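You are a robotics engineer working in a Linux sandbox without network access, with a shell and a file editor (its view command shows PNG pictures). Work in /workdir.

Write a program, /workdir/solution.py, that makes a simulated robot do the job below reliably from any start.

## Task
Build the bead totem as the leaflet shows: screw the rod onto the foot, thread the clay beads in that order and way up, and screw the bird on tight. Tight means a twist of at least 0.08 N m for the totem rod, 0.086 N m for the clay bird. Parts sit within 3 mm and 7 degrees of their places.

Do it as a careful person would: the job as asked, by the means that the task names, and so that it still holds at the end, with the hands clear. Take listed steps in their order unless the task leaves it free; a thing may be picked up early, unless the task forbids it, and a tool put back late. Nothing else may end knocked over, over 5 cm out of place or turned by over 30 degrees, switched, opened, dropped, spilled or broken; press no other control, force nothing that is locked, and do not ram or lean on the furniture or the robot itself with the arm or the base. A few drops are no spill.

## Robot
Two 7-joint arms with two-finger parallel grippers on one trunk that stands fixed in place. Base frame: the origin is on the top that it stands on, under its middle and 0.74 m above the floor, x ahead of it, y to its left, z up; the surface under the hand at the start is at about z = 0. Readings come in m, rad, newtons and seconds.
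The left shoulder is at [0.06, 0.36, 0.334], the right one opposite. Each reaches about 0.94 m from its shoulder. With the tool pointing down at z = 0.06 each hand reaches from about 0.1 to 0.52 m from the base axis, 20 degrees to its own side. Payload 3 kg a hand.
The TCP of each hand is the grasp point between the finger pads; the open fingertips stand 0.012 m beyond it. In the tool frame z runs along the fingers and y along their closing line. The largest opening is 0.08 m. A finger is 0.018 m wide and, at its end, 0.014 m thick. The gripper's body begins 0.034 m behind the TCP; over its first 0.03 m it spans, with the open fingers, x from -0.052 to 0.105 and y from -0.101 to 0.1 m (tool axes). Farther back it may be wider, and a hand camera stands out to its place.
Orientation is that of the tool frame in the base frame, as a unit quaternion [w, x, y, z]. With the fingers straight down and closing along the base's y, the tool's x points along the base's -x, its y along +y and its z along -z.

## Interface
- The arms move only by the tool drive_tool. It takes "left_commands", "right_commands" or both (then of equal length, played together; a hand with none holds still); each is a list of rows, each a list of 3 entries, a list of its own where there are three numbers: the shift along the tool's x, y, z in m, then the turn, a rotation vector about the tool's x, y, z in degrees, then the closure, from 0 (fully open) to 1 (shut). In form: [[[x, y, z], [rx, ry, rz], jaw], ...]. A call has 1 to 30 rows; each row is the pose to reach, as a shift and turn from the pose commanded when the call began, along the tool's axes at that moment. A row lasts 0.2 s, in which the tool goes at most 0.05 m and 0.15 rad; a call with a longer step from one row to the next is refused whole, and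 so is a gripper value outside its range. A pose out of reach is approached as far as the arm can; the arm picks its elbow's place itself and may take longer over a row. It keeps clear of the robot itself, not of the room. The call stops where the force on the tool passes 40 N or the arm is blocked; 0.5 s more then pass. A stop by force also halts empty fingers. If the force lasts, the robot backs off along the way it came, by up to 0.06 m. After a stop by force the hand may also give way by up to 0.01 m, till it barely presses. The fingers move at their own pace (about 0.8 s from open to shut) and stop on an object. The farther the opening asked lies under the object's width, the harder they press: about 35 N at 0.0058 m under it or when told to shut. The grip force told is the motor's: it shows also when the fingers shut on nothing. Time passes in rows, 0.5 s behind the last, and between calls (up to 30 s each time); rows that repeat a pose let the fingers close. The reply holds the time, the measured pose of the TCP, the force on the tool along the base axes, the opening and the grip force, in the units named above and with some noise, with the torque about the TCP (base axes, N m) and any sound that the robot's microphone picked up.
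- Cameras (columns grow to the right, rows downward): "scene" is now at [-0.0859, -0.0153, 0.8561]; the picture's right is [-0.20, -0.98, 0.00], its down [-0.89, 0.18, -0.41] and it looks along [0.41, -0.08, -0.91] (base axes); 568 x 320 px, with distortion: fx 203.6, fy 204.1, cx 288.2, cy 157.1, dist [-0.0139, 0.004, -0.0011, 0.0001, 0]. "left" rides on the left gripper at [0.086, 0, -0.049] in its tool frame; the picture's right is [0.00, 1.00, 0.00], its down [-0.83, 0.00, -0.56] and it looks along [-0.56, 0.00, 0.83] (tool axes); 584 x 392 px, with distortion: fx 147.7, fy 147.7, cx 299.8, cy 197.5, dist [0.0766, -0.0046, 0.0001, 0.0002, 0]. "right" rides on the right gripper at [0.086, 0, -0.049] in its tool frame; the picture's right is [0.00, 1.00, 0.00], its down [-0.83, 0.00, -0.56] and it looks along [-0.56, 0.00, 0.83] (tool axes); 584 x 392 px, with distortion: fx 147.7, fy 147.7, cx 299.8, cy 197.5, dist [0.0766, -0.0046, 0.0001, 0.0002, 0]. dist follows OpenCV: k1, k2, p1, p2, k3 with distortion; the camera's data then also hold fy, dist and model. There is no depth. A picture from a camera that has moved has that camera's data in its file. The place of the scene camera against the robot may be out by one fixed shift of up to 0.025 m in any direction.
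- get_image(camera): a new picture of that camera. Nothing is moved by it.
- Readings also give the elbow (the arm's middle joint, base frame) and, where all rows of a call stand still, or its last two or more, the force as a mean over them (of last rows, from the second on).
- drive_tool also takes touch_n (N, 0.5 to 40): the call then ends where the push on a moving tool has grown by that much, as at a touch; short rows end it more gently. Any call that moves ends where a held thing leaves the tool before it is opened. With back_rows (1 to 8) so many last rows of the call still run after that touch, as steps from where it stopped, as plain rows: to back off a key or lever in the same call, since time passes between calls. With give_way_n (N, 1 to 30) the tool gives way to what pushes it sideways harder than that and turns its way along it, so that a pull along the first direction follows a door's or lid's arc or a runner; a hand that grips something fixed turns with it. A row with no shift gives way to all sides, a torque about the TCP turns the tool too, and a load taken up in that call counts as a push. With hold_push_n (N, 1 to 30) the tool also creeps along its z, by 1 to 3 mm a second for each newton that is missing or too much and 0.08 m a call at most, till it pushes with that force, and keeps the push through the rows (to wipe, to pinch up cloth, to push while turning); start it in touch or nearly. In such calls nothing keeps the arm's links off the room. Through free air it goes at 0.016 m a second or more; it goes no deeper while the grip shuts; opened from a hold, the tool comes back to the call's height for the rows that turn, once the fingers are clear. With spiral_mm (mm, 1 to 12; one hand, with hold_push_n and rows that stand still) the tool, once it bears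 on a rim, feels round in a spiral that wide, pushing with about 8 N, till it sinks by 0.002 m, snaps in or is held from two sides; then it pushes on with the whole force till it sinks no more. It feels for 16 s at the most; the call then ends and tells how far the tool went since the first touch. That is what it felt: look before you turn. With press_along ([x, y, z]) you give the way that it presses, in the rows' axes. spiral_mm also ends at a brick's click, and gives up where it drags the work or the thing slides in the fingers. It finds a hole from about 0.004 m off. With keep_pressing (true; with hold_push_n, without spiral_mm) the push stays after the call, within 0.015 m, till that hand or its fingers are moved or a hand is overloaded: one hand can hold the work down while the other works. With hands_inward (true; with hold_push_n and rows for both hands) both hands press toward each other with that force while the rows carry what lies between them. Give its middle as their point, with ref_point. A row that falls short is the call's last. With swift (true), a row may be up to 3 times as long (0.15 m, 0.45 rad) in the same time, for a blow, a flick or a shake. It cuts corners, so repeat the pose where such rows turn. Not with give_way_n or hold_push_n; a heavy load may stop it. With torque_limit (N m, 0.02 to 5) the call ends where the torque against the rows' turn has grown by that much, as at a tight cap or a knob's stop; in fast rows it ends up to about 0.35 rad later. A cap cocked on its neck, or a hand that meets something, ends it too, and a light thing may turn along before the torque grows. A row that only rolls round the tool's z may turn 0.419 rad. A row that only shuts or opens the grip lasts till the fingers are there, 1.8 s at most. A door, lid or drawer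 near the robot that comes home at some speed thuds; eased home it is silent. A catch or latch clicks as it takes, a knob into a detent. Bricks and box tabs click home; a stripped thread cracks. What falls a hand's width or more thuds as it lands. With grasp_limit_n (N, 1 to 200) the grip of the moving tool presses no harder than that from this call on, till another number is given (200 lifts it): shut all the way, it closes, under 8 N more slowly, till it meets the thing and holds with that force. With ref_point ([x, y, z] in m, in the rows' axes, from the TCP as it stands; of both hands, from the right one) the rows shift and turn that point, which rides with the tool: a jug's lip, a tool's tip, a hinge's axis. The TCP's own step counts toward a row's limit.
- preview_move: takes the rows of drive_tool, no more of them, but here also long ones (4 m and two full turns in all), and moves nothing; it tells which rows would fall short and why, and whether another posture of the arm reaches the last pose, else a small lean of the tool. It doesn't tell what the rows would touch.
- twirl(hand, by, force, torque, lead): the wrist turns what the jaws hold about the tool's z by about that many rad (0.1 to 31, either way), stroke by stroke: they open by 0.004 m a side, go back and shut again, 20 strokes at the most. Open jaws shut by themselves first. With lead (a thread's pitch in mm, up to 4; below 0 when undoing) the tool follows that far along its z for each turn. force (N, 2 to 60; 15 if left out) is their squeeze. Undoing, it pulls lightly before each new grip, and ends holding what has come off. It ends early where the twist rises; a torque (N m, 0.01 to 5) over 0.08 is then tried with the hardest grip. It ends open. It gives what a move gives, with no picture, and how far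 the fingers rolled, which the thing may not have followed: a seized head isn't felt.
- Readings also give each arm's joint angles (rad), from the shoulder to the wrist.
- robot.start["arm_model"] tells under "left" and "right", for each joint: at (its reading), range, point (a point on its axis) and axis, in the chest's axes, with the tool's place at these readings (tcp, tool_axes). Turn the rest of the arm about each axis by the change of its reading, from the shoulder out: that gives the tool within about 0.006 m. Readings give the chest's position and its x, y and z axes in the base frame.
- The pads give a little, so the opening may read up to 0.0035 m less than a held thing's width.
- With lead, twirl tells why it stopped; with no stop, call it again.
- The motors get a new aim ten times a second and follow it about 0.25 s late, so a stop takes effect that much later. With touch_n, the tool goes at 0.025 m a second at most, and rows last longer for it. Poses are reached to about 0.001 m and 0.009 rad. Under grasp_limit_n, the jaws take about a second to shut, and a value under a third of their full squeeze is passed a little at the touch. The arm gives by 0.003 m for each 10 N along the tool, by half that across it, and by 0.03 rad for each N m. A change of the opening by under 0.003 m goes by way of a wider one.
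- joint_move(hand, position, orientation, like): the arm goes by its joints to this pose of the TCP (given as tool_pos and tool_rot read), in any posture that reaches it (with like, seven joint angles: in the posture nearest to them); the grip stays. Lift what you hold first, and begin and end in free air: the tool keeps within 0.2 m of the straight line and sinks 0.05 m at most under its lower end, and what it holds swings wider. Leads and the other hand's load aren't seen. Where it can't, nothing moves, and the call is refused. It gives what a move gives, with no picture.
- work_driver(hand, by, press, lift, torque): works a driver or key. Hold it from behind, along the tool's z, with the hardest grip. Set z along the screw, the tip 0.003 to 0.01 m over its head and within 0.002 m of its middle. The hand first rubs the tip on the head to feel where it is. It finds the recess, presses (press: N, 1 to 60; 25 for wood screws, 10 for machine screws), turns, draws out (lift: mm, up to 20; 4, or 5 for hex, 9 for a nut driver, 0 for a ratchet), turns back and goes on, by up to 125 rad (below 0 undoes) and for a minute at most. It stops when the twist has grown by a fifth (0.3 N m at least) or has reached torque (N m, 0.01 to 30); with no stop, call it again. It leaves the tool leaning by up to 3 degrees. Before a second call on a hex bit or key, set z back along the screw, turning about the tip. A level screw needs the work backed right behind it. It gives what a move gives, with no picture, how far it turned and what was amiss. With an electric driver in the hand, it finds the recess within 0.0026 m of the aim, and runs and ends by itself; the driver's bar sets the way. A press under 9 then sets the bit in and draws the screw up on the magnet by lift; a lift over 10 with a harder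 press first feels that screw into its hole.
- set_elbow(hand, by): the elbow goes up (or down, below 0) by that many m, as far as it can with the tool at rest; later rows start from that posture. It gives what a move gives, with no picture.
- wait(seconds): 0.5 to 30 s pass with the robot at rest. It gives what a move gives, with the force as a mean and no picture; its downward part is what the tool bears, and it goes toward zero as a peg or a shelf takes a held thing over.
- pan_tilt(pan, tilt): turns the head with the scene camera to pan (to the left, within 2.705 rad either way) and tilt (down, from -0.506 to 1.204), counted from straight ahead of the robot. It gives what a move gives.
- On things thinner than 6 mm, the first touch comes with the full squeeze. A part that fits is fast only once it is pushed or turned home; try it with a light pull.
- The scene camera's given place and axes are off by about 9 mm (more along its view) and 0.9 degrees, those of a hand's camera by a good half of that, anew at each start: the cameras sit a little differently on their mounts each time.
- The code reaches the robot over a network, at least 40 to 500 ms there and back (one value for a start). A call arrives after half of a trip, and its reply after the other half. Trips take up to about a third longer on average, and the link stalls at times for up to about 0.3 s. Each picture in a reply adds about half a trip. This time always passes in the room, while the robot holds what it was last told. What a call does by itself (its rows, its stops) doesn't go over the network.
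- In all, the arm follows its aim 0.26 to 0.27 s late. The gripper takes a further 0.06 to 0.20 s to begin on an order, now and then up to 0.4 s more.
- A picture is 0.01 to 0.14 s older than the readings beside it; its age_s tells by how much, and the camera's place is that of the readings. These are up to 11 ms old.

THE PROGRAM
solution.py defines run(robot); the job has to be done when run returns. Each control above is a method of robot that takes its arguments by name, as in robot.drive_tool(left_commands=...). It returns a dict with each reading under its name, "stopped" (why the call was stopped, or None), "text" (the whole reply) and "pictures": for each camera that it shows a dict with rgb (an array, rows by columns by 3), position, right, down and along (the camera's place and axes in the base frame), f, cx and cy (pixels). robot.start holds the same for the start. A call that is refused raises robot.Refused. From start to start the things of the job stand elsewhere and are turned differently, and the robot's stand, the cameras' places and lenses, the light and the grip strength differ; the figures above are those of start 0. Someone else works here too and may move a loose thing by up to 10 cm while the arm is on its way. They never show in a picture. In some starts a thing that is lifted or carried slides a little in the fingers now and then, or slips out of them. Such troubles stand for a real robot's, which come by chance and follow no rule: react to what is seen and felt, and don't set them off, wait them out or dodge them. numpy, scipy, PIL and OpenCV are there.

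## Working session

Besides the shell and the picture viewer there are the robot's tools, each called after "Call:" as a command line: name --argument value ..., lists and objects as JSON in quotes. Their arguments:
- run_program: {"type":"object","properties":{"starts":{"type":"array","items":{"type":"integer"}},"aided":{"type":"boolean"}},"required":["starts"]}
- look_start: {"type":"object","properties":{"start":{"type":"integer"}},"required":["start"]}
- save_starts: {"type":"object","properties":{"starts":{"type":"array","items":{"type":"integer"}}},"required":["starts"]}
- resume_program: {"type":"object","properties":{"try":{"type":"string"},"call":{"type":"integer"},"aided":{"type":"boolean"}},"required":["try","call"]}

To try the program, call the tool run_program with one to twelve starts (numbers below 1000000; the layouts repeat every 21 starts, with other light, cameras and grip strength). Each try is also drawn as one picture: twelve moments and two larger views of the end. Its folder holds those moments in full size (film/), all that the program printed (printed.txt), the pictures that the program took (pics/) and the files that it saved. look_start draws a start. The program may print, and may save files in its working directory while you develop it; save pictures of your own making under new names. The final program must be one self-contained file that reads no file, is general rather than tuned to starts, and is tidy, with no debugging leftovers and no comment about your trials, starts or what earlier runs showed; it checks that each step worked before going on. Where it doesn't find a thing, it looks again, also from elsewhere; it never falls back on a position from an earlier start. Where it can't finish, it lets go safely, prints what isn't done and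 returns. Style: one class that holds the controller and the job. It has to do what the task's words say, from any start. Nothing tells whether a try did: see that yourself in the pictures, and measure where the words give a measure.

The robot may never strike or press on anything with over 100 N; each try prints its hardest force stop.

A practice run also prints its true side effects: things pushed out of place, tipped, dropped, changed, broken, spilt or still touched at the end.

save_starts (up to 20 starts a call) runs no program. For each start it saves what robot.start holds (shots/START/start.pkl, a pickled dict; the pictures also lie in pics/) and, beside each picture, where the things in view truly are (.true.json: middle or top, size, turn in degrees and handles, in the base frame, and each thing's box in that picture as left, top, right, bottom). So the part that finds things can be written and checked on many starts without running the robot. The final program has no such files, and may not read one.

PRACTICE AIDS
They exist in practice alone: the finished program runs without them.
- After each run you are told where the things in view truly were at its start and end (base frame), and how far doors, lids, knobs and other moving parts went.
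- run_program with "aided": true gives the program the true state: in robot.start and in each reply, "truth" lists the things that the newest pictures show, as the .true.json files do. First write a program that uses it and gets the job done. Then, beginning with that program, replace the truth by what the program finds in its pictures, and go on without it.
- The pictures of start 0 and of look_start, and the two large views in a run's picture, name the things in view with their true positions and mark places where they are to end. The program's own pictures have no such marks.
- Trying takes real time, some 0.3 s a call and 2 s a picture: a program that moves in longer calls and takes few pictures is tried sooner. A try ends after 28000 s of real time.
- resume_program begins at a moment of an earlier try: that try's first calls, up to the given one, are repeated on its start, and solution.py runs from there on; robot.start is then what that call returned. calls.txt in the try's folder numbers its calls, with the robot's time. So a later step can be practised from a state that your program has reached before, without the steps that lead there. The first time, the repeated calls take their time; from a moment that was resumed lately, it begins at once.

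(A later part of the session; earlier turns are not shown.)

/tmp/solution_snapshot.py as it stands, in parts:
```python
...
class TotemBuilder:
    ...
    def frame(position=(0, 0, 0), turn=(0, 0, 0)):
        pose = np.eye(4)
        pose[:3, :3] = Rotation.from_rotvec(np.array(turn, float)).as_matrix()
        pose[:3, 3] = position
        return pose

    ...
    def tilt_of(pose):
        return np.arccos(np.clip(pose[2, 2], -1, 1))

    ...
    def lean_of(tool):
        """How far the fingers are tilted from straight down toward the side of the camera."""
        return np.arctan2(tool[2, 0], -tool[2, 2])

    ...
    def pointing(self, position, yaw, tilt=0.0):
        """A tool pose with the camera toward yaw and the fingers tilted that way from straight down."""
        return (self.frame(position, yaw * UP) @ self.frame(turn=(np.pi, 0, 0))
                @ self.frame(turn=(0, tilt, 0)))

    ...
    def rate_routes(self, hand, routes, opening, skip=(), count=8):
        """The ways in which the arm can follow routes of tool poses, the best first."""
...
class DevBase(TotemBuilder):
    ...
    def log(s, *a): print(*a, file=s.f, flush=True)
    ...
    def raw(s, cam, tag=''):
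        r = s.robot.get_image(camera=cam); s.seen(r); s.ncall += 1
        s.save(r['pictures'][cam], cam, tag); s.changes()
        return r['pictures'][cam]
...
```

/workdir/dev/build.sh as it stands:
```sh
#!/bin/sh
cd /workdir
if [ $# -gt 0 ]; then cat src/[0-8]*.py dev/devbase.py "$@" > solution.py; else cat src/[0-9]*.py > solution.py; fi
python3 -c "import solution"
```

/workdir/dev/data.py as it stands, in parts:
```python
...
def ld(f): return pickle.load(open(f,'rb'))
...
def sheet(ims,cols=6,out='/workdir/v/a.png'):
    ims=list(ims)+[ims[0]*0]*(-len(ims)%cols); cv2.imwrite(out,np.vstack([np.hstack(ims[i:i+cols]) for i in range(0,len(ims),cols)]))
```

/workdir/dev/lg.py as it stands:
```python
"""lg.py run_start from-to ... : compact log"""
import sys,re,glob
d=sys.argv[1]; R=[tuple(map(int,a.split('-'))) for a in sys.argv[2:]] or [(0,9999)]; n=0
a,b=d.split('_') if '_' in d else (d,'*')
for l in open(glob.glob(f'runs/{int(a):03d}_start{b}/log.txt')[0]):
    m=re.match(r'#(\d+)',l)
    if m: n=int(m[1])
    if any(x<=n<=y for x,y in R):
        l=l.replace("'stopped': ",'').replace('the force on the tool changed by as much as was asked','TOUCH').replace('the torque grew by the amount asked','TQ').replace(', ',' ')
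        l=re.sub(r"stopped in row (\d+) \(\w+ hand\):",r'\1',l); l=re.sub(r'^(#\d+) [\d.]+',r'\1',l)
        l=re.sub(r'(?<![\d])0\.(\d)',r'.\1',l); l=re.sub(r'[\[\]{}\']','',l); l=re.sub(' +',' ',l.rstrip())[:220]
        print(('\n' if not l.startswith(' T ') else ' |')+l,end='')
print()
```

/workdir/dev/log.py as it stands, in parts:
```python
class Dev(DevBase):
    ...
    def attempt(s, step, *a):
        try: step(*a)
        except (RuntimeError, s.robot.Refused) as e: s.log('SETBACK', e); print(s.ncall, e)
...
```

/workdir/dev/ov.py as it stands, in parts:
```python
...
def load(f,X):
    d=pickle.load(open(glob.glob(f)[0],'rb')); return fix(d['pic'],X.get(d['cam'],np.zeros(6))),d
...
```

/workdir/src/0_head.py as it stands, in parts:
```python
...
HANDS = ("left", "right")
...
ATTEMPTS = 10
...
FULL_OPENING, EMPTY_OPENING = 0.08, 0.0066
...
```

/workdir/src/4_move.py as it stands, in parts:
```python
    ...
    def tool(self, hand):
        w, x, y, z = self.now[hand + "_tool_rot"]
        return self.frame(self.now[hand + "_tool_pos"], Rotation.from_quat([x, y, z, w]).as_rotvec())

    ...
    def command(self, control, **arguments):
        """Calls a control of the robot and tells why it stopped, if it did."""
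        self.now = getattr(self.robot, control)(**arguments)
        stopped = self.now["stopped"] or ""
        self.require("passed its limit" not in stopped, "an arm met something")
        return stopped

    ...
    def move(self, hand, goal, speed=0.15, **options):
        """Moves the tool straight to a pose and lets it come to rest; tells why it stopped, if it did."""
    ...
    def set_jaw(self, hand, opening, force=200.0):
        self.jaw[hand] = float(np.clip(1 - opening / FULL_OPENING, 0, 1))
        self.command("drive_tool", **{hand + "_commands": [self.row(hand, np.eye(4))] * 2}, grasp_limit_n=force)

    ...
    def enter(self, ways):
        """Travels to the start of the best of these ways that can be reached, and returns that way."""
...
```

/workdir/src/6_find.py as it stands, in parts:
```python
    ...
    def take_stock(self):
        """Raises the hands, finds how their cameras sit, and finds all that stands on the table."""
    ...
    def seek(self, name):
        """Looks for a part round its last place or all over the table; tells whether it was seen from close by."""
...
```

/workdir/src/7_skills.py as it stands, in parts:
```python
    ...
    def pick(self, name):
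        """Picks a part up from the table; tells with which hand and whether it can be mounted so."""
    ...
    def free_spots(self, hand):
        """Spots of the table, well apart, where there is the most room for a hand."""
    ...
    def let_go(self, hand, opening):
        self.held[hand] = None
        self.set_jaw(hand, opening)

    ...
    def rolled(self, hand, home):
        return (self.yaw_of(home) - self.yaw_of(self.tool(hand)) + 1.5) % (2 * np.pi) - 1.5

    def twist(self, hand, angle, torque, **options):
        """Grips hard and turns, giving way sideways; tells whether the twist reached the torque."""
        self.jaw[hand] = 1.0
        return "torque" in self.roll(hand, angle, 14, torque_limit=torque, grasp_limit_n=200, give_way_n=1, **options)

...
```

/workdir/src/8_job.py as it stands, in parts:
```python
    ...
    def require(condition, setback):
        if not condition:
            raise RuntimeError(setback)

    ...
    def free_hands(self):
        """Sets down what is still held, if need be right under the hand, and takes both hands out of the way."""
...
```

```bash
cd /workdir; python3 dev/lg.py 25_54 672-690 | cut -c1-200; cat > dev/e14.py <<'E'
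def run(robot):
    s = DevBase(robot); h = min(HANDS, key=lambda h: s.tool(h)[2, 3]); s.jaw[h] = 0.
    def state(tag):
        s.raw('scene'); print(tag, {n: s.truth[n]['yaw'] for n in ('foot', 'rod', 'bird') if n in s.truth})
    state('start')
    for sign, tq in ((1, .09), (-1, .06), (-1, .09), (-1, .11), (-1, .13), (-1, .16)):
        y = s.tool(h); r = s.twist(h, sign * .2, tq); a = np.degrees(s.rolled(h, y)); s.set_jaw(h, .05)
        state(f'{sign * tq} reached={r} rolled {a:.1f}')
        s.move(h, y)
E
dev/build.sh dev/e14.py
```

```text
#672 screw/stroke/set_jaw l .2297 -.1005 .2366 F -.03 -.12 -.04 o .0798 .0
#673 screw/stroke/roll l .23 -.1008 .2371 F .5 -.3 -.1 o .0798 .0
#674 screw/stroke l .2302 -.1008 .237 F -.14 .12 -.06 o .0798 .0
#675 screw/stroke/twist/twist/roll l .2301 -.1009 .237 F -.3 -.2 .3 o .0256 21.1 4 TQ | T rod .23 -.1 .128 -77.0 0 | T bird .23 -.101 .236 121.0 0
 TWIST bird .07 True 16.2 grip 21.1
#676 screw/stroke/set_jaw l .2301 -.1009 .237 F -.04 -.04 -.05 o .0801 .0 | T rod .23 -.101 .128 -77.0 0
#677 screw/stroke l .2302 -.1009 .2369 F -.22 .08 .0 o .0801 .1
#678 stroke/twist/twist/roll l .2299 -.101 .2368 F -.2 .4 -.5 o .0254 21.0 | T drum .23 -.101 .058 123.0 0 | T ball .23 -.101 .083 105.0 0 | T flower .229 -.101 .106 -1.0 0 | T bowl .229 -.101 .125 -3
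 TWIST bird .135 False 22.8 grip 21.0
#679 screw/stroke/set_jaw l .2299 -.101 .2368 F .04 -.07 .06 o .0797 .1 | T drum .23 -.101 .058 124.0 0 | T rod .23 -.101 .128 -78.0 0
#680 screw/stroke l .2301 -.1 .2367 F -.07 .07 .07 o .0797 .0
#681 stroke/twist/twist/roll l .23 -.1 .2366 F .0 -.9 .7 o .0258 21.1 15 TQ | T drum .23 -.101 .058 118.0 0 | T ball .23 -.101 .083 99.0 0 | T flower .229 -.101 .106 -7.0 0 | T bowl .229 -.101 .125 -4
 TWIST bird .135 True 19.2 grip 21.1
#682 screw/let_go/set_jaw l .23 -.1 .2366 F .15 .08 .05 o .0799 .0
#683 screw/draw_back l .2291 -.0985 .2964 F -.07 .3 .4 o .0799 .1
#684 check_seat/look l .2291 -.0985 .2964 F -.01 -.09 .09 o .0799 .1
 is_seated bird .78 .2314 -.0998 .214
#686 park/travel l .5681 .2245 .4195 F .1 .0 .8 o .0799 .1
#687 park/travel l .465 .7275 .4829 F -.6 .5 -.2 o .0799 .0
#688 free_hands/park/travel r .4639 -.7281 .483 F .3 .1 -.3 o .08 .0
#689 free_hands/park/travel l .4638 .7282 .4828 F -.1 .8 -.7 o .0799 .1
#690 free_hands/park/travel r .464 -.728 .4829 F -.3 -.1 -.3 o .08 .1
```

Call:
resume_program --try "runs/025_start54" --call 682 --aided true

```text
start 54: the program ran to its end; ended at 1224 s after 25 calls; force stops 0; side effects: none; picture: runs/026_start54/film.png
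truly, at the start (base frame, m): clay drum bead middle [0.369, -0.398, 0.01], turned -6.0 degrees; clay ball bead middle [0.338, -0.067, 0.015], turned -96.0 degrees; clay flower bead middle [0.061, -0.196, 0.008], turned 27.0 degrees; clay bowl bead middle [0.127, 0.117, 0.011], turned 159.0 degrees; clay barrel bead middle [0.301, 0.075, 0.009], turned -109.0 degrees; clay block bead middle [0.156, -0.228, 0.01], turned 71.0 degrees; clay wheel bead middle [0.295, 0.211, 0.008], turned 130.0 degrees; clay cone bead middle [0.303, -0.261, 0.012], turned 11.0 degrees; totem rod middle [0.27, -0.39, 0.107], turned 180.0 degrees; clay bird middle [0.162, 0.023, 0.023], turned -6.0 degrees; leaflet middle [0.532, -0.031, 0.133], turned -96.0 degrees; totem foot middle [0.23, -0.1, 0.022], turned -90.0 degrees
truly, at the end (base frame, m): clay drum bead middle [0.23, -0.101, 0.058], turned 118.0 degrees; clay ball bead middle [0.23, -0.101, 0.083], turned 99.0 degrees; clay flower bead middle [0.229, -0.101, 0.106], turned -7.0 degrees; clay bowl bead middle [0.229, -0.101, 0.125], turned -40.0 degrees; totem rod middle [0.23, -0.101, 0.128], turned -84.0 degrees; totem foot middle [0.23, -0.101, 0.022], turned -90.0 degrees; leaflet middle [0.532, -0.031, 0.133], turned -96.0 degrees; thumb nut middle [0.238, 0.285, 0.008], turned -180.0 degrees
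start {'foot': -91.0, 'rod': -84.0, 'bird': 79.0}
0.09 reached=True rolled 0.2 {'foot': -91.0, 'rod': -84.0, 'bird': 79.0}
-0.06 reached=True rolled -0.2 {'foot': -91.0, 'rod': -84.0, 'bird': 79.0}
-0.09 reached=True rolled -0.5 {'foot': -91.0, 'rod': -84.0, 'bird': 79.0}
-0.11 reached=True rolled -0.8 {'foot': -91.0, 'rod': -84.0, 'bird': 79.0}
-0.13 reached=False rolled -11.5 {'foot': -90.0, 'rod': -84.0, 'bird': 79.0}
-0.16 reached=False rolled -11.3 {'foot': -90.0, 'rod': -84.0, 'bird': 79.0}
```

```bash
cd /workdir; cat > dev/e15.py <<'E'
import json
TESTS = [[('rod', 60), ('ball', 80), ('drum', 90)], [('bird', 85), ('block', 85), ('cone', 115)], [('bowl', 115), ('barrel', 90), ('flower', 90)]]
def run(robot):
    s = Dev(robot); s.take_stock()
    key = int(abs(s.truth['drum']['yaw']))
    for name, tilt in TESTS[key % 3]:
        s.cur = name; s.failed_grips = []; s.log('==== SABOTAGE', name)
        try:
            for k in range(4):
                h, ready = s.pick(name)
                if ready: break
                s.free_hands(); s.seek(name)
            z = .115 if name == 'rod' else .085 if tilt <= 90 else .17
            poses = [[s.pointing((*spot[:2], zz), yaw, np.radians(tilt))] for spot in s.free_spots(h)[:3] for yaw in np.arange(12) * np.pi / 6 for zz in (z, z + .03, z + .06)]
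            ways = s.rate_routes(h, poses, FULL_OPENING, count=16)
            for w in ways: w.cost += 60 * w.route[0, 2, 3]
            s.require(s.enter(ways), 'no sabotage way')
            s.places[name] = s.frame((*(s.tool(h) @ s.held[h][1])[:2, 3], 0)); s.let_go(h, FULL_OPENING); s.command('wait', seconds=3); s.free_hands(); s.raw('scene')
        except RuntimeError as e:
            print('sab fail', name, e); s.attempt(s.free_hands); continue
        out = []; done = []
        def step():
            h, ready = s.pick(name); done.append(ready); out.append(f"{h[0]}{np.degrees(s.lean_of(s.tool(h))):.0f}{'+' if ready else ''}")
        for k in range(ATTEMPTS):
            if not s.seek(name): out.append('NOT SEEN'); break
            t = s.truth[name]; out.append(f"#{s.ncall}({t['centre'][0]},{t['centre'][1]}) t{t['tilt']}/{np.degrees(s.tilt_of(s.places[name])):.0f}")
            s.log('==== TRY', name); s.attempt(step); s.attempt(s.free_hands)
            if any(done): break
        print(name, *out, 'OK' if any(done) else 'FAIL')
E
dev/build.sh dev/log.py dev/e15.py; grep -i "drum" truth.txt | head -3; python3 - <<'E'
import json
for n in range(21):
    for c in ['scene','left','right']:
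        T=[t for t in json.load(open(f'/workdir/shots/{n}/pics/000_{c}.true.json'))['things'] if 'drum' in t['name']]
        if T: print(n,int(abs(T[0]['yaw']))%3,end='; '); break
E
```

```text
    clay drum bead [0.269, -0.339, 0.01] [0.054, 0.054, 0.02] 97.0 0 
    clay drum bead [0.348, -0.319, 0.01] [0.054, 0.054, 0.02] -1.0 0 
    clay drum bead [0.443, -0.219, 0.01] [0.054, 0.054, 0.02] 175.0 0 
0 1; 1 1; 2 1; 3 2; 4 0; 5 1; 6 2; 7 1; 8 1; 9 0; 10 0; 11 2; 12 0; 13 2; 14 1; 15 1; 16 1; 17 0; 18 1; 19 2; 20 2; 
```

Call:
run_program --starts '[4,17,9,8,14,16,11,13]' --aided true

```text
start 4: the program ran to its end; ended at 614 s after 379 calls; force stops 0; side effects: none; picture: runs/027_start4/film.png
truly, at the start (base frame, m): clay drum bead middle [0.4, -0.424, 0.01], turned 81.0 degrees; clay ball bead middle [0.242, -0.32, 0.015], turned 179.0 degrees; clay flower bead middle [0.277, 0.057, 0.008], turned -115.0 degrees; clay bowl bead middle [0.271, 0.147, 0.011], turned -82.0 degrees; clay barrel bead middle [0.173, -0.263, 0.009], turned -7.0 degrees; clay block bead middle [0.323, -0.33, 0.01], turned -63.0 degrees; clay wheel bead middle [0.107, 0.134, 0.008], turned 44.0 degrees; clay cone bead middle [0.39, -0.27, 0.012], turned 33.0 degrees; totem rod middle [0.32, -0.44, 0.107], turned 180.0 degrees; clay bird middle [0.379, 0.057, 0.023], turned 168.0 degrees; leaflet middle [0.58, -0.126, 0.133], turned -92.0 degrees; totem foot middle [0.28, -0.15, 0.022], turned -90.0 degrees
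truly, at the end (base frame, m): clay drum bead middle [0.419, -0.45, 0.01], turned 24.0 degrees; clay ball bead middle [0.44, 0.171, 0.015], turned 70.0 degrees; clay flower bead middle [0.277, 0.057, 0.008], turned -115.0 degrees; clay bowl bead middle [0.271, 0.147, 0.011], turned -82.0 degrees; clay barrel bead middle [0.173, -0.263, 0.009], turned -7.0 degrees; clay block bead middle [0.323, -0.33, 0.01], turned -63.0 degrees; clay wheel bead middle [0.107, 0.134, 0.008], turned 44.0 degrees; clay cone bead middle [0.39, -0.27, 0.012], turned 33.0 degrees; totem rod middle [0.368, -0.017, 0.009], turned -149.0 degrees; clay bird middle [0.38, 0.057, 0.023], turned 167.0 degrees
rod NOT SEEN FAIL
ball #295(0.458,0.06) t0/0 l-0+ OK
drum #356(0.406,-0.397) t180/0 r-0+ OK

start 17: the program ran to its end; ended at 917 s after 472 calls; force stops 0; side effects: none; picture: runs/027_start17/film.png
truly, at the start (base frame, m): clay drum bead middle [0.235, -0.287, 0.01], turned 105.0 degrees; clay ball bead middle [0.129, 0.092, 0.015], turned -55.0 degrees; clay flower bead middle [0.338, -0.255, 0.008], turned -153.0 degrees; clay bowl bead middle [0.106, -0.095, 0.011], turned -123.0 degrees; clay barrel bead middle [0.183, 0.157, 0.009], turned 164.0 degrees; clay block bead middle [0.411, 0.023, 0.01], turned -36.0 degrees; clay wheel bead middle [0.046, 0.152, 0.008], turned 14.0 degrees; clay cone bead middle [0.393, -0.461, 0.012], turned -141.0 degrees; totem rod middle [0.32, -0.34, 0.107], turned 180.0 degrees; clay bird middle [0.267, 0.094, 0.023], turned 90.0 degrees; leaflet middle [0.591, -0.098, 0.133], turned -93.0 degrees; totem foot middle [0.28, -0.05, 0.022], turned -90.0 degrees
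truly, at the end (base frame, m): clay drum bead middle [0.461, -0.39, 0.01], turned -100.0 degrees; clay ball bead middle [0.401, -0.17, 0.015], turned -103.0 degrees; clay flower bead middle [0.338, -0.255, 0.008], turned -153.0 degrees; clay bowl bead middle [0.106, -0.095, 0.011], turned -123.0 degrees; clay barrel bead middle [0.183, 0.157, 0.009], turned 164.0 degrees; clay block bead middle [0.411, 0.023, 0.01], turned -36.0 degrees; clay wheel bead middle [0.046, 0.152, 0.008], turned 14.0 degrees; clay cone bead middle [0.393, -0.461, 0.012], turned -141.0 degrees; totem rod middle [0.44, 0.258, 0.009], turned 177.0 degrees; clay bird middle [0.267, 0.094, 0.023], turned 90.0 degrees; leaflet middle [0.589, 0.57, 0.133], turned -90.0 degrees
82 the rod is not where it was
101 the rod is not where it was
125 the rod is not where it was
146 the rod is not where it was
165 the rod is not where it was
184 the rod is not where it was
204 the rod is not where it was
224 the rod is not where it was
244 the rod is not where it was
263 the rod is not where it was
rod #77(0.44,0.258) t93/93 #96(0.44,0.258) t93/93 #116(0.44,0.258) t93/93 #140(0.44,0.258) t93/93 #160(0.44,0.258) t93/93 #180(0.44,0.258) t93/93 #199(0.44,0.258) t93/93 #219(0.44,0.258) t93/93 #238(0.44,0.258) t93/93 #259(0.44,0.258) t93/93 FAIL
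ball #304(0.406,-0.362) t130/50 l48 #341(0.4,-0.169) t180/0 l0+ OK
424 slid drum
drum #403(0.297,0.196) t90/90 r-27 #448(0.399,-0.348) t180/0 r0+ OK

start 9: the program ran to its end; ended at 923 s after 501 calls; force stops 0; side effects: none; picture: runs/027_start9/film.png
truly, at the start (base frame, m): clay drum bead middle [0.347, -0.222, 0.01], turned 174.0 degrees; clay ball bead middle [0.287, 0.052, 0.015], turned -28.0 degrees; clay flower bead middle [0.167, 0.054, 0.008], turned -94.0 degrees; clay bowl bead middle [0.318, 0.155, 0.011], turned -91.0 degrees; clay barrel bead middle [0.351, 0.006, 0.009], turned 94.0 degrees; clay block bead middle [0.253, -0.251, 0.01], turned 98.0 degrees; clay wheel bead middle [0.142, -0.122, 0.008], turned 54.0 degrees; clay cone bead middle [0.396, -0.323, 0.012], turned 6.0 degrees; totem rod middle [0.32, -0.39, 0.107], turned 180.0 degrees; clay bird middle [0.424, -0.152, 0.023], turned -79.0 degrees; leaflet middle [0.579, -0.03, 0.133], turned -84.0 degrees; totem foot middle [0.28, -0.1, 0.022], turned -90.0 degrees
truly, at the end (base frame, m): clay drum bead middle [0.28, 0.07, 0.01], turned -33.0 degrees; clay ball bead middle [0.219, 0.13, 0.015], turned -79.0 degrees; clay flower bead middle [0.167, 0.054, 0.008], turned -94.0 degrees; clay bowl bead middle [0.318, 0.155, 0.011], turned -91.0 degrees; clay barrel bead middle [0.351, 0.006, 0.009], turned 94.0 degrees; clay block bead middle [0.253, -0.251, 0.01], turned 98.0 degrees; clay wheel bead middle [0.142, -0.122, 0.008], turned 54.0 degrees; clay cone bead middle [0.396, -0.323, 0.012], turned 6.0 degrees; totem rod middle [0.462, -0.45, 0.095], turned -129.0 degrees; clay bird middle [0.424, -0.152, 0.023], turned -79.0 degrees
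rod #77(0.381,0.123) t93/93 r-27 #116(0.46,-0.449) t0/0 r0+ OK
142 moved
226 the ball did not come up with the hand
253 the ball did not come up with the hand
283 the ball did not come up with the hand
315 the ball did not come up with the hand
ball #177(0.342,-0.435) t130/50 r-27 #217(0.34,-0.45) t180/0 #244(0.34,-0.45) t180/0 #274(0.34,-0.45) t180/0 #302(0.34,-0.45) t180/0 #337(0.34,-0.45) t180/0 r0+ OK
453 the drum did not come up with the hand
drum #406(0.382,-0.406) t90/90 r48 #444(0.339,-0.449) t0/0 #473(0.339,-0.449) t0/0 r-0+ OK

start 8: the program ran to its end; ended at 474 s after 256 calls; force stops 0; side effects: none; picture: runs/027_start8/film.png
truly, at the start (base frame, m): clay drum bead middle [0.318, -0.145, 0.01], turned 136.0 degrees; clay ball bead middle [0.112, 0.113, 0.015], turned 87.0 degrees; clay flower bead middle [0.079, -0.12, 0.008], turned -161.0 degrees; clay bowl bead middle [0.348, 0.338, 0.011], turned 11.0 degrees; clay barrel bead middle [0.347, -0.072, 0.009], turned -96.0 degrees; clay block bead middle [0.245, -0.065, 0.01], turned 166.0 degrees; clay wheel bead middle [0.441, 0.236, 0.008], turned -68.0 degrees; clay cone bead middle [0.447, -0.005, 0.012], turned -109.0 degrees; totem rod middle [0.32, -0.24, 0.107], turned 180.0 degrees; clay bird middle [0.372, 0.168, 0.023], turned -105.0 degrees; leaflet middle [0.603, 0.014, 0.133], turned -89.0 degrees
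truly, at the end (base frame, m): clay drum bead middle [0.318, -0.145, 0.01], turned 136.0 degrees; clay ball bead middle [0.112, 0.113, 0.015], turned 87.0 degrees; clay flower bead middle [0.079, -0.12, 0.008], turned -161.0 degrees; clay bowl bead middle [0.348, 0.338, 0.011], turned 11.0 degrees; clay barrel bead middle [0.347, -0.072, 0.009], turned -96.0 degrees; clay block bead middle [0.442, -0.31, 0.01], turned 60.0 degrees; clay wheel bead middle [0.441, 0.236, 0.008], turned -68.0 degrees; clay cone bead middle [0.448, -0.007, 0.012], turned -108.0 degrees; totem rod middle [0.32, -0.24, 0.107], turned 180.0 degrees; clay bird middle [0.42, -0.169, 0.023], turned -180.0 degrees; leaflet middle [0.589, 0.67, 0.133], turned -90.0 degrees
bird #101(0.419,-0.166) t0/0 l0+ OK
179 slid block
block #165(0.347,0.241) t180/0 r0 #210(0.441,-0.31) t180/0 r0+ OK
sab fail cone the cone did not come up with the hand

start 14: the program ran to its end; ended at 1018 s after 575 calls; force stops 0; side effects: none; picture: runs/027_start14/film.png
truly, at the start (base frame, m): clay drum bead middle [0.346, -0.188, 0.01], turned -61.0 degrees; clay ball bead middle [0.338, 0.139, 0.015], turned -115.0 degrees; clay flower bead middle [0.141, -0.121, 0.008], turned 137.0 degrees; clay bowl bead middle [0.245, 0.135, 0.011], turned 147.0 degrees; clay barrel bead middle [0.401, -0.002, 0.009], turned -75.0 degrees; clay block bead middle [0.42, -0.107, 0.01], turned 148.0 degrees; clay wheel bead middle [0.145, 0.025, 0.008], turned -106.0 degrees; clay cone bead middle [0.062, -0.145, 0.012], turned 167.0 degrees; totem rod middle [0.32, -0.34, 0.107], turned 180.0 degrees; clay bird middle [0.448, 0.195, 0.023], turned -126.0 degrees; leaflet middle [0.58, -0.105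, 0.133], turned -93.0 degrees; totem foot middle [0.28, -0.05, 0.022], turned -90.0 degrees
truly, at the end (base frame, m): 
sab fail bird the bird did not come up with the hand
block #114(0.419,-0.45) t180/0 r-0+ OK
234 the cone is not where it was
cone #193(0.062,-0.145) t0/180 r-27 #230(0.062,-0.145) t0/180 #266(0.062,-0.145) t0/180 r-27 #306(0.062,-0.145) t0/180 r-27 #346(0.062,-0.145) t0/180 r-27 #382(0.062,-0.145) t0/180 r-27 #420(0.062,-0.145) t0/180 r-27 #459(0.062,-0.145) t0/180 r-27 #505(0.062,-0.145) t0/180 r-27 #543(0.062,-0.145) t0/180 r-27 FAIL

start 16: the program ran to its end; ended at 738 s after 406 calls; force stops 0; side effects: none; picture: runs/027_start16/film.png
truly, at the start (base frame, m): clay drum bead middle [0.239, -0.27, 0.01], turned -49.0 degrees; clay ball bead middle [0.059, -0.119, 0.015], turned -95.0 degrees; clay flower bead middle [0.438, -0.123, 0.008], turned -138.0 degrees; clay bowl bead middle [0.424, 0.243, 0.011], turned 115.0 degrees; clay barrel bead middle [0.465, 0.018, 0.009], turned 57.0 degrees; clay block bead middle [0.442, -0.221, 0.01], turned -116.0 degrees; clay wheel bead middle [0.115, 0.18, 0.008], turned 130.0 degrees; clay cone bead middle [0.432, -0.34, 0.012], turned 106.0 degrees; totem rod middle [0.32, -0.34, 0.107], turned 180.0 degrees; clay bird middle [0.314, 0.156, 0.023], turned 38.0 degrees; leaflet middle [0.601, -0.065, 0.133], turned -91.0 degrees; totem foot middle [0.28, -0.05, 0.022], turned -90.0 degrees
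truly, at the end (base frame, m): 
bird #96(0.289,0.261) t111/88 r0 #138(0.344,-0.454) t86/88 r-10 #176(0.368,-0.455) t0/0 r0+ OK
block #261(0.424,-0.452) t180/0 r-0+ OK
cone #379(0.432,-0.34) t0/0 r0+ OK

start 11: the program ran to its end; ended at 779 s after 431 calls; force stops 0; side effects: none; picture: runs/027_start11/film.png
truly, at the start (base frame, m): clay drum bead middle [0.468, -0.305, 0.01], turned -11.0 degrees; clay ball bead middle [0.356, -0.067, 0.015], turned -90.0 degrees; clay flower bead middle [0.404, 0.216, 0.008], turned 81.0 degrees; clay bowl bead middle [0.38, 0.322, 0.011], turned 68.0 degrees; clay barrel bead middle [0.236, -0.161, 0.009], turned 170.0 degrees; clay block bead middle [0.451, -0.103, 0.01], turned 95.0 degrees; clay wheel bead middle [0.103, 0.075, 0.008], turned 106.0 degrees; clay cone bead middle [0.363, -0.334, 0.012], turned -36.0 degrees; totem rod middle [0.32, -0.24, 0.107], turned 180.0 degrees; clay bird middle [0.141, 0.154, 0.023], turned -171.0 degrees; leaflet middle [0.601, -0.017, 0.133], turned -90.0 degrees; totem foot middle [0.28, 0.05, 0.022], turned -90.0 degrees
truly, at the end (base frame, m): clay drum bead middle [0.468, -0.305, 0.01], turned -11.0 degrees; clay ball bead middle [0.356, -0.067, 0.015], turned -90.0 degrees; clay flower bead middle [0.398, 0.19, 0.008], turned 135.0 degrees; clay bowl bead middle [0.299, 0.23, 0.011], turned 53.0 degrees; clay barrel bead middle [0.259, -0.15, 0.009], turned -102.0 degrees; clay block bead middle [0.451, -0.103, 0.01], turned 95.0 degrees; clay wheel bead middle [0.103, 0.075, 0.008], turned 106.0 degrees; clay cone bead middle [0.363, -0.334, 0.012], turned -36.0 degrees; totem rod middle [0.32, -0.24, 0.107], turned 180.0 degrees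; clay bird middle [0.141, 0.154, 0.023], turned -171.0 degrees; leaflet middle [0.589, 0.67, 0.133], turned -90.0 degrees
bowl #97(0.337,-0.121) t180/180 l-27 #137(0.32,0.196) t0/0 r0+ OK
barrel #255(0.191,-0.11) t90/90 l-27 #300(0.258,-0.151) t0/0 l0+ OK
flower #365(0.401,-0.197) t90/90 r-0 #405(0.4,0.185) t180/0 r-0+ OK

start 13: the program ran to its end; ended at 851 s after 426 calls; force stops 0; side effects: none; picture: runs/027_start13/film.png
truly, at the start (base frame, m): clay drum bead middle [0.254, -0.274, 0.01], turned 62.0 degrees; clay ball bead middle [0.129, 0.129, 0.015], turned -37.0 degrees; clay flower bead middle [0.373, -0.264, 0.008], turned -94.0 degrees; clay bowl bead middle [0.339, 0.128, 0.011], turned 110.0 degrees; clay barrel bead middle [0.195, 0.099, 0.009], turned -99.0 degrees; clay block bead middle [0.417, 0.025, 0.01], turned -9.0 degrees; clay wheel bead middle [0.192, 0.247, 0.008], turned 146.0 degrees; clay cone bead middle [0.424, -0.386, 0.012], turned -121.0 degrees; totem rod middle [0.32, -0.34, 0.107], turned 180.0 degrees; clay bird middle [0.44, 0.171, 0.023], turned 110.0 degrees; leaflet middle [0.595, -0.065, 0.133], turned -90.0 degrees
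truly, at the end (base frame, m): clay drum bead middle [0.254, -0.274, 0.01], turned 62.0 degrees; clay ball bead middle [0.129, 0.129, 0.015], turned -37.0 degrees; clay flower bead middle [0.408, -0.17, 0.028], turned -89.0 degrees; clay bowl bead middle [0.3, 0.17, 0.011], turned 57.0 degrees; clay barrel bead middle [0.219, 0.11, 0.009], turned -123.0 degrees; clay block bead middle [0.417, 0.025, 0.01], turned -9.0 degrees; clay wheel bead middle [0.192, 0.247, 0.008], turned 146.0 degrees; clay cone bead middle [0.424, -0.386, 0.012], turned -121.0 degrees; totem rod middle [0.32, -0.34, 0.107], turned 180.0 degrees; clay bird middle [0.44, 0.171, 0.023], turned 110.0 degrees; leaflet middle [0.589, 0.57, 0.133], turned -90.0 degrees
51 moved
bowl #84(0.316,0.142) t180/180 r-27 #123(0.263,0.171) t0/0 r0+ OK
190 the barrel is not where it was
barrel #185(0.334,-0.45) t90/90 #211(0.334,-0.45) t90/90 r-27 #247(0.343,-0.449) t0/0 r-0+ OK
flower NOT SEEN FAIL
```

```bash
cd /workdir; python3 dev/lg.py 27_9 217-227 | cut -c1-250; python3 dev/lg.py 27_9 448-453 | cut -c1-250; python3 dev/lg.py 27_14 186-232 | cut -c1-200 | grep -v "park/travel"
```

```text
#217 look_round/park/travel r .464 -.7278 .4836 F -1.3 -.4 .3 o .0801 .1
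 refine foot 1 .55 .2821 -.1022 0. yaw 0 tilt 0
 refine flower 1 .83 .1683 .0511 0. yaw 3 tilt 0
 refine bowl 1 .78 .3183 .1523 0. yaw 0 tilt 0
 refine barrel 1 .69 .3549 .0101 0. yaw 0 tilt 0
 refine barrel 1 .64 .3277 -.1012 0. yaw 0 tilt 0
 refine block 1 .85 .2564 -.251 0. yaw 5 tilt 0
 refine wheel 1 .95 .1427 -.1227 0. yaw 0 tilt 0
 refine cone 3 .93 .3957 -.3242 0. yaw 0 tilt 0
 refine rod 2 1.01 .4628 -.4498 0. yaw 0 tilt 0
 refine rod 2 .8 .4623 -.4502 .012 yaw 0 tilt 0
 refine rod 2 .58 .333 -.4476 0. yaw 0 tilt 0
 refine rod 2 .52 .332 -.4483 .012 yaw 0 tilt 0
 refine ball 3 1.08 .3396 -.4512 0. yaw 0 tilt 0
 refine ball 3 .76 .3309 -.4574 .0095 yaw 42 tilt 50
 refine ball 3 .82 .3501 -.4589 .0142 yaw 139 tilt 70
 refine ball 3 .83 .3315 -.4631 .0192 yaw 59 tilt 90
==== TRY ball
#218 approach/enter/travel r .3294 -.4989 .2792 F -.5 .3 -.3 o .0801 .0
#219 approach/enter/travel r .3394 -.4516 .0681 F -.1 -.2 .1 o .0801 .1
#220 step/pick/approach/look r .3395 -.4515 .068 F -.05 -.3 .14 o .0801 .0
 refine ball 1 .92 .3405 -.4499 0. yaw 0 tilt 0
#222 step/pick r .34 -.4496 .0628 F .28 -.19 -.13 o .0598 .1
#223 step/pick r .3407 -.4498 .0241 F -.8 -.1 1.2 o .0597 .0 3 TOUCH
#224 step/pick/set_jaw r .3407 -.4497 .0241 F .17 -.21 .54 o .0597 .1
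#225 step/pick r .3393 -.4505 .0682 F -.33 .07 .36 o .06 .0
#226 step/pick/set_jaw r .3393 -.4505 .0681 F -.06 .22 .06 o .08 .0
SETBACK the ball did not come up with the hand
#227 free_hands/park/travel l .4636 .7279 .4832 F -.4 -.1 .3 o .08 .1

#449 step/pick r .3402 -.4492 .0603 F -.13 -.38 -.21 o .0738 .1
#450 step/pick r .3398 -.448 .0243 F .3 .4 -.3 o .0738 .2 2 TOUCH
#451 step/pick/set_jaw r .3398 -.4481 .0241 F .32 .33 3.07 o .0738 .3
#452 step/pick r .3394 -.4485 .0636 F -.08 .25 .39 o .0738 .1
#453 step/pick/set_jaw r .3394 -.4485 .0636 F -.13 -.11 .02 o .0799 .1
SETBACK the drum did not come up with the hand

#186 seek/look_round/look r .1572 .1373 .1042 F -.15 .12 -.11 o .0797 .0
#188 look_round/enter/travel r .1832 .1224 .1043 F .1 -.1 -.1 o .0797 .1
#189 seek/look_round/look r .1832 .1224 .1042 F .12 .25 .21 o .0797 .1
 refine ball 3 1.03 .3368 .1383 0. yaw 0 tilt 0
 refine bowl 3 1.04 .2442 .1353 0. yaw 0 tilt 0
 refine barrel 3 .67 .3994 -.0022 0. yaw 0 tilt 0
 refine barrel 1 .54 .4385 .0269 0. yaw 0 tilt 0
 refine wheel 3 1.02 .1433 .0256 0. yaw 0 tilt 0
 refine bird 1 .47 .4405 .1978 0. yaw 45 tilt 0
 refine cone 3 .48 .1833 .1523 0. yaw 0 tilt 0
 refine cone 3 .81 .1822 .149 .022 yaw -114 tilt 126
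 refine cone 3 1.08 .1837 .1519 .024 yaw 180 tilt 180
==== TRY cone
#194 approach/enter/travel r .4792 -.6324 .5747 F .0 -.5 -.4 o .0797 .0
#195 enter/travel r .5783 -.0915 .3214 F .2 .2 .5 o .0797 .1
#196 enter/travel r .2073 .1383 .0749 F .7 .2 .7 o .0797 .0
#197 step/pick/approach/look r .2075 .1382 .0749 F -.42 -.19 -.17 o .0797 .0
 refine cone 1 .84 .1853 .1505 .024 yaw 180 tilt 180
#199 step/pick r .2075 .1381 .0693 F .0 -.12 .08 o .0619 .1
#200 step/pick r .1869 .149 .0239 F -.11 -.07 -.39 o .0619 .1
#201 step/pick/look r .1869 .149 .0239 F .43 .22 -.01 o .0619 .0
#203 step/pick/settle r .1872 .1495 .025 F -.43 -.14 -.14 o .0619 .1
#204 step/pick/set_jaw r .187 .1496 .0248 F .1 .08 .12 o .0413 18.0
#205 step/pick r .2089 .1367 .0747 F -.11 -.05 -.14 o .0413 18.3
#206 step/pick/look r .2088 .1367 .0747 F -.14 -.23 -.12 o .0413 18.4
 check_grip cone .63 .2065 .1378 .0723
 check_grip cone .51 .2066 .1377 .0734
#208 approach/enter/travel r .3598 -.0916 .3249 F .4 .0 -.7 o .0413 18.4
#209 approach/enter/travel r .3284 -.4558 .0742 F -.4 .1 -.1 o .0413 17.9
#210 free_hands/set_down/approach/look r .3287 -.4556 .0745 F -.02 -.22 -.39 o .0413 18.1
 check_grip cone .82 .3286 -.4553 .0679
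 check_grip cone .61 .3287 -.4553 .0705
#212 free_hands/set_down r .3285 -.4553 .0432 F .45 .09 -1.25 o .0413 18.0
#213 set_down/lower r .3286 -.4549 .0267 F .8 -1.1 .3 o .0413 18.3 13 TOUCH
#214 set_down/lower/let_go/set_jaw r .3286 -.4548 .0266 F .17 .08 .11 o .0799 .0
#215 set_down/lower/draw_back r .3663 -.4773 .0669 F -.18 .17 .24 o .0799 .1
#218 look_round/enter/travel r .3437 -.4289 .1037 F .1 -.8 -.5 o .0799 .1
#219 seek/look_round/look r .3439 -.4288 .1037 F .03 -.03 -.15 o .0799 .0
#221 look_round/enter/travel r .3236 -.5049 .1935 F .2 .1 .9 o .0799 .0
#222 look_round/enter/travel r .3027 -.4397 .1041 F 1.1 -.3 -1.1 o .0799 .1
#223 seek/look_round/look r .3027 -.4398 .1042 F .1 -.07 .04 o .0799 .0
#225 look_round/enter/travel r .3298 -.5095 .2136 F -1.0 -.2 .0 o .0799 .0
#226 look_round/enter/travel r .398 -.4944 .104 F .1 .0 .3 o .0799 .0
#227 seek/look_round/look r .3979 -.4944 .104 F .21 .07 -.04 o .0799 .1
 refine block 3 .86 .4199 -.4315 0. yaw -1 tilt 0
 refine cone 3 .54 .2994 -.4407 0. yaw 0 tilt 0
 refine cone 3 .76 .3019 -.4404 .022 yaw 16 tilt 126
 refine cone 3 1.06 .2992 -.4411 .024 yaw 180 tilt 180
==== TRY cone
#231 approach/enter/travel r .405 -.6475 .4954 F .7 -.3 .9 o .0799 .0
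#232 approach/enter/travel r .3132 -.4654 .0738 F -.6 -.1 .7 o .0799 .0
```

```bash
cd /workdir; grep -v "clay\|leaflet\|totem" truth.txt | awk '{$1=$1};1' | cut -d'[' -f1,3 | sort | uniq -c | sort -rn | head -8; python3 dev/lg.py 27_4 55-130 | grep -v "travel" | grep -v "refine \(drum\|ball\|flower\|bowl\|barrel\|block\|wheel\|cone\|foot\|bird\)" | cut -c1-200 | head -24; ls runs/027_start4/p0[5-9]*; python3 dev/lg.py 27_17 77-82 | cut -c1-150 | grep rod;  awk '/SABOTAGE flower/,0' runs/027_start13/log.txt | grep "flower" | cut -c1-120 | head -24; ls runs/027_start13/p*flower*
```

```text
      2 wick bridge [0.132, 0.02, 0.012] -86.0 0
      2 thumb nut [0.028, 0.028, 0.016] -180.0 0
      1 == 9 [0.4212, -0.4578, 0.3544] 
      1 == 8 [0.5481, -0.334, 0.3164] 
      1 == 7 [0.3892, -0.4048, 0.3279] 
      1 == 6 [0.4202, -0.4011, 0.3217] 
      1 == 5 [0.3827, -0.5409, 0.2954] 
      1 == 42 [0.3677, -0.5623, 0.2487] 

#55 pick/settle r .3198 -.439 .1773 F .04 -.14 -.01 o .0277 .1
#56 pick/settle r .3192 -.4398 .1767 F -.11 .08 .1 o .0277 .0
#57 pick/set_jaw r .3192 -.4397 .1766 F -.06 -.04 .02 o .008 18.9 | T rod .32 -.44 .107 -180.0 0
#58 pick r .3206 -.4397 .2273 F -.13 .17 -1.1 o .008 18.1 | T rod .321 -.44 .158 -180.0 0
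#59 pick/look r .3206 -.4397 .2273 F -.19 -.07 -1.19 o .008 18.3
 check_grip rod ends .38 .318 -.4397 .0642
 check_grip rod ends .36 .3206 -.4408 .0612
#64 let_go/set_jaw r .4005 -.03 .1152 F -.02 -.17 -.14 o .0799 .2 | T rod .38 -.01 .009 -147.0 93
#65 r .4005 -.03 .1152 F -.03 .12 -.09 o .0799 .1
#73 seek/look_round/look r .3987 .1325 .2714 F .09 .19 -.09 o .0799 .0
#76 seek/look_round/look r .3039 .0785 .2712 F -.12 -.37 -.02 o .0799 .0
#79 seek/look_round/look r .3293 .0639 .2711 F -.03 .11 -.02 o .0799 .1
 refine rod 3 .74 .2881 .2341 0. yaw 0 tilt 0
 refine rod 3 .64 .2865 .226 .012 yaw 0 tilt 0
 refine rod 3 .94 .2915 .2262 .0133 yaw -76 tilt 93
 refine rod 3 .69 .226 .244 0. yaw 0 tilt 0
 refine rod 3 .6 .2272 .2365 .012 yaw 0 tilt 0
 refine rod 3 .86 .2258 .2373 .0133 yaw -91 tilt 93
 refine rod 3 .56 .3448 .0677 0. yaw 0 tilt 0
 refine rod 3 .53 .3419 .0615 .012 yaw 0 tilt 0
 refine rod 2 .45 .2352 .338 0. yaw 0 tilt 0
 refine rod 2 .69 .2458 .3464 .0133 yaw -87 tilt 93
#85 seek/survey/look l .4269 .393 .3302 F .32 -.12 .21 o .08 .1
runs/027_start4/p052_right_rod_pick.pkl
runs/027_start4/p060_right_rod_pick.pkl
runs/027_start4/p070_scene_.pkl
runs/027_start4/p074_right_rod_lookround.pkl
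runs/027_start4/p077_right_rod_lookround.pkl
runs/027_start4/p080_right_rod_lookround.pkl
runs/027_start4/p086_left_sv.pkl
runs/027_start4/p089_left_sv.pkl
runs/027_start4/p092_left_sv.pkl
runs/027_start4/p095_left_sv.pkl
runs/027_start4/p098_left_sv.pkl
 refine rod 2 .47 .2229 .3449 0. yaw 0 tilt 0
 refine rod 3 .85 .2204 .3385 .0133 yaw -118 tilt 93
 refine rod 3 .67 .2865 .3353 0. yaw 0 tilt 0
 refine rod 3 .51 .2886 .3368 .012 yaw 0 tilt 0
 refine rod 3 .82 .289 .3262 .0133 yaw -78 tilt 93
 refine rod 3 .6 .4397 .3433 0. yaw 0 tilt 0
 refine rod 3 .53 .439 .3478 .012 yaw 0 tilt 0
 refine rod 1 .89 .4368 .3533 .0133 yaw 90 tilt 93
 refine rod 1 .62 .1361 .0928 0. yaw 0 tilt 0
 refine rod 1 .62 .1472 .108 .012 yaw 0 tilt 0
==== TRY rod
 refine rod ends 1 .28 .4394 .3582 .0133 yaw 90 tilt 93
SETBACK the rod is not where it was
==== SABOTAGE flower
   refine flower 1 1.08 [ 0.3736 -0.264   0.    ] yaw 41 tilt 0
        T flower [0.374, -0.264, 0.008] -94.0 0
        T flower [0.374, -0.264, 0.058] -94.0 0
   check_grip flower 0.86 [ 0.3744 -0.2629  0.0492]
   check_grip flower 0.82 [ 0.3743 -0.2635  0.0487]
        T flower [0.431, -0.233, 0.096] 150.0 49
        T flower [0.408, -0.17, 0.085] -81.0 90
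        T flower [0.408, -0.17, 0.028] -89.0 90
   refine flower 6 0.75 [ 0.4162 -0.171   0.0259] yaw 179 tilt 90
   refine flower 6 0.74 [ 0.4166 -0.1701  0.0259] yaw -180 tilt 90
runs/027_start13/p277_left_flower_pick0.pkl
runs/027_start13/p281_left_flower_pick.pkl
runs/027_start13/p286_left_flower_pick.pkl
runs/027_start13/p300_left_flower_lookround.pkl
runs/027_start13/p303_left_flower_lookround.pkl
runs/027_start13/p306_left_flower_lookround.pkl
runs/027_start13/p355_left_flower_lookround.pkl
runs/027_start13/p358_left_flower_lookround.pkl
runs/027_start13/p361_left_flower_lookround.pkl
runs/027_start13/p412_left_flower_lookround.pkl
runs/027_start13/p415_left_flower_lookround.pkl
runs/027_start13/p418_left_flower_lookround.pkl
```

```bash
cd /workdir; cat > dev/show.py <<'E'
import sys; sys.path.insert(0,'/workdir/dev')
from data import *
sheet([ld(f)['pic']['rgb'][:,:,::-1] for f in sys.argv[2:]],int(sys.argv[1]))
E
python3 dev/show.py 3 runs/027_start4/p07[47]*look* runs/027_start4/p080* runs/027_start13/p35[58]*look* runs/027_start13/p361*
```

```text
(no output)
```

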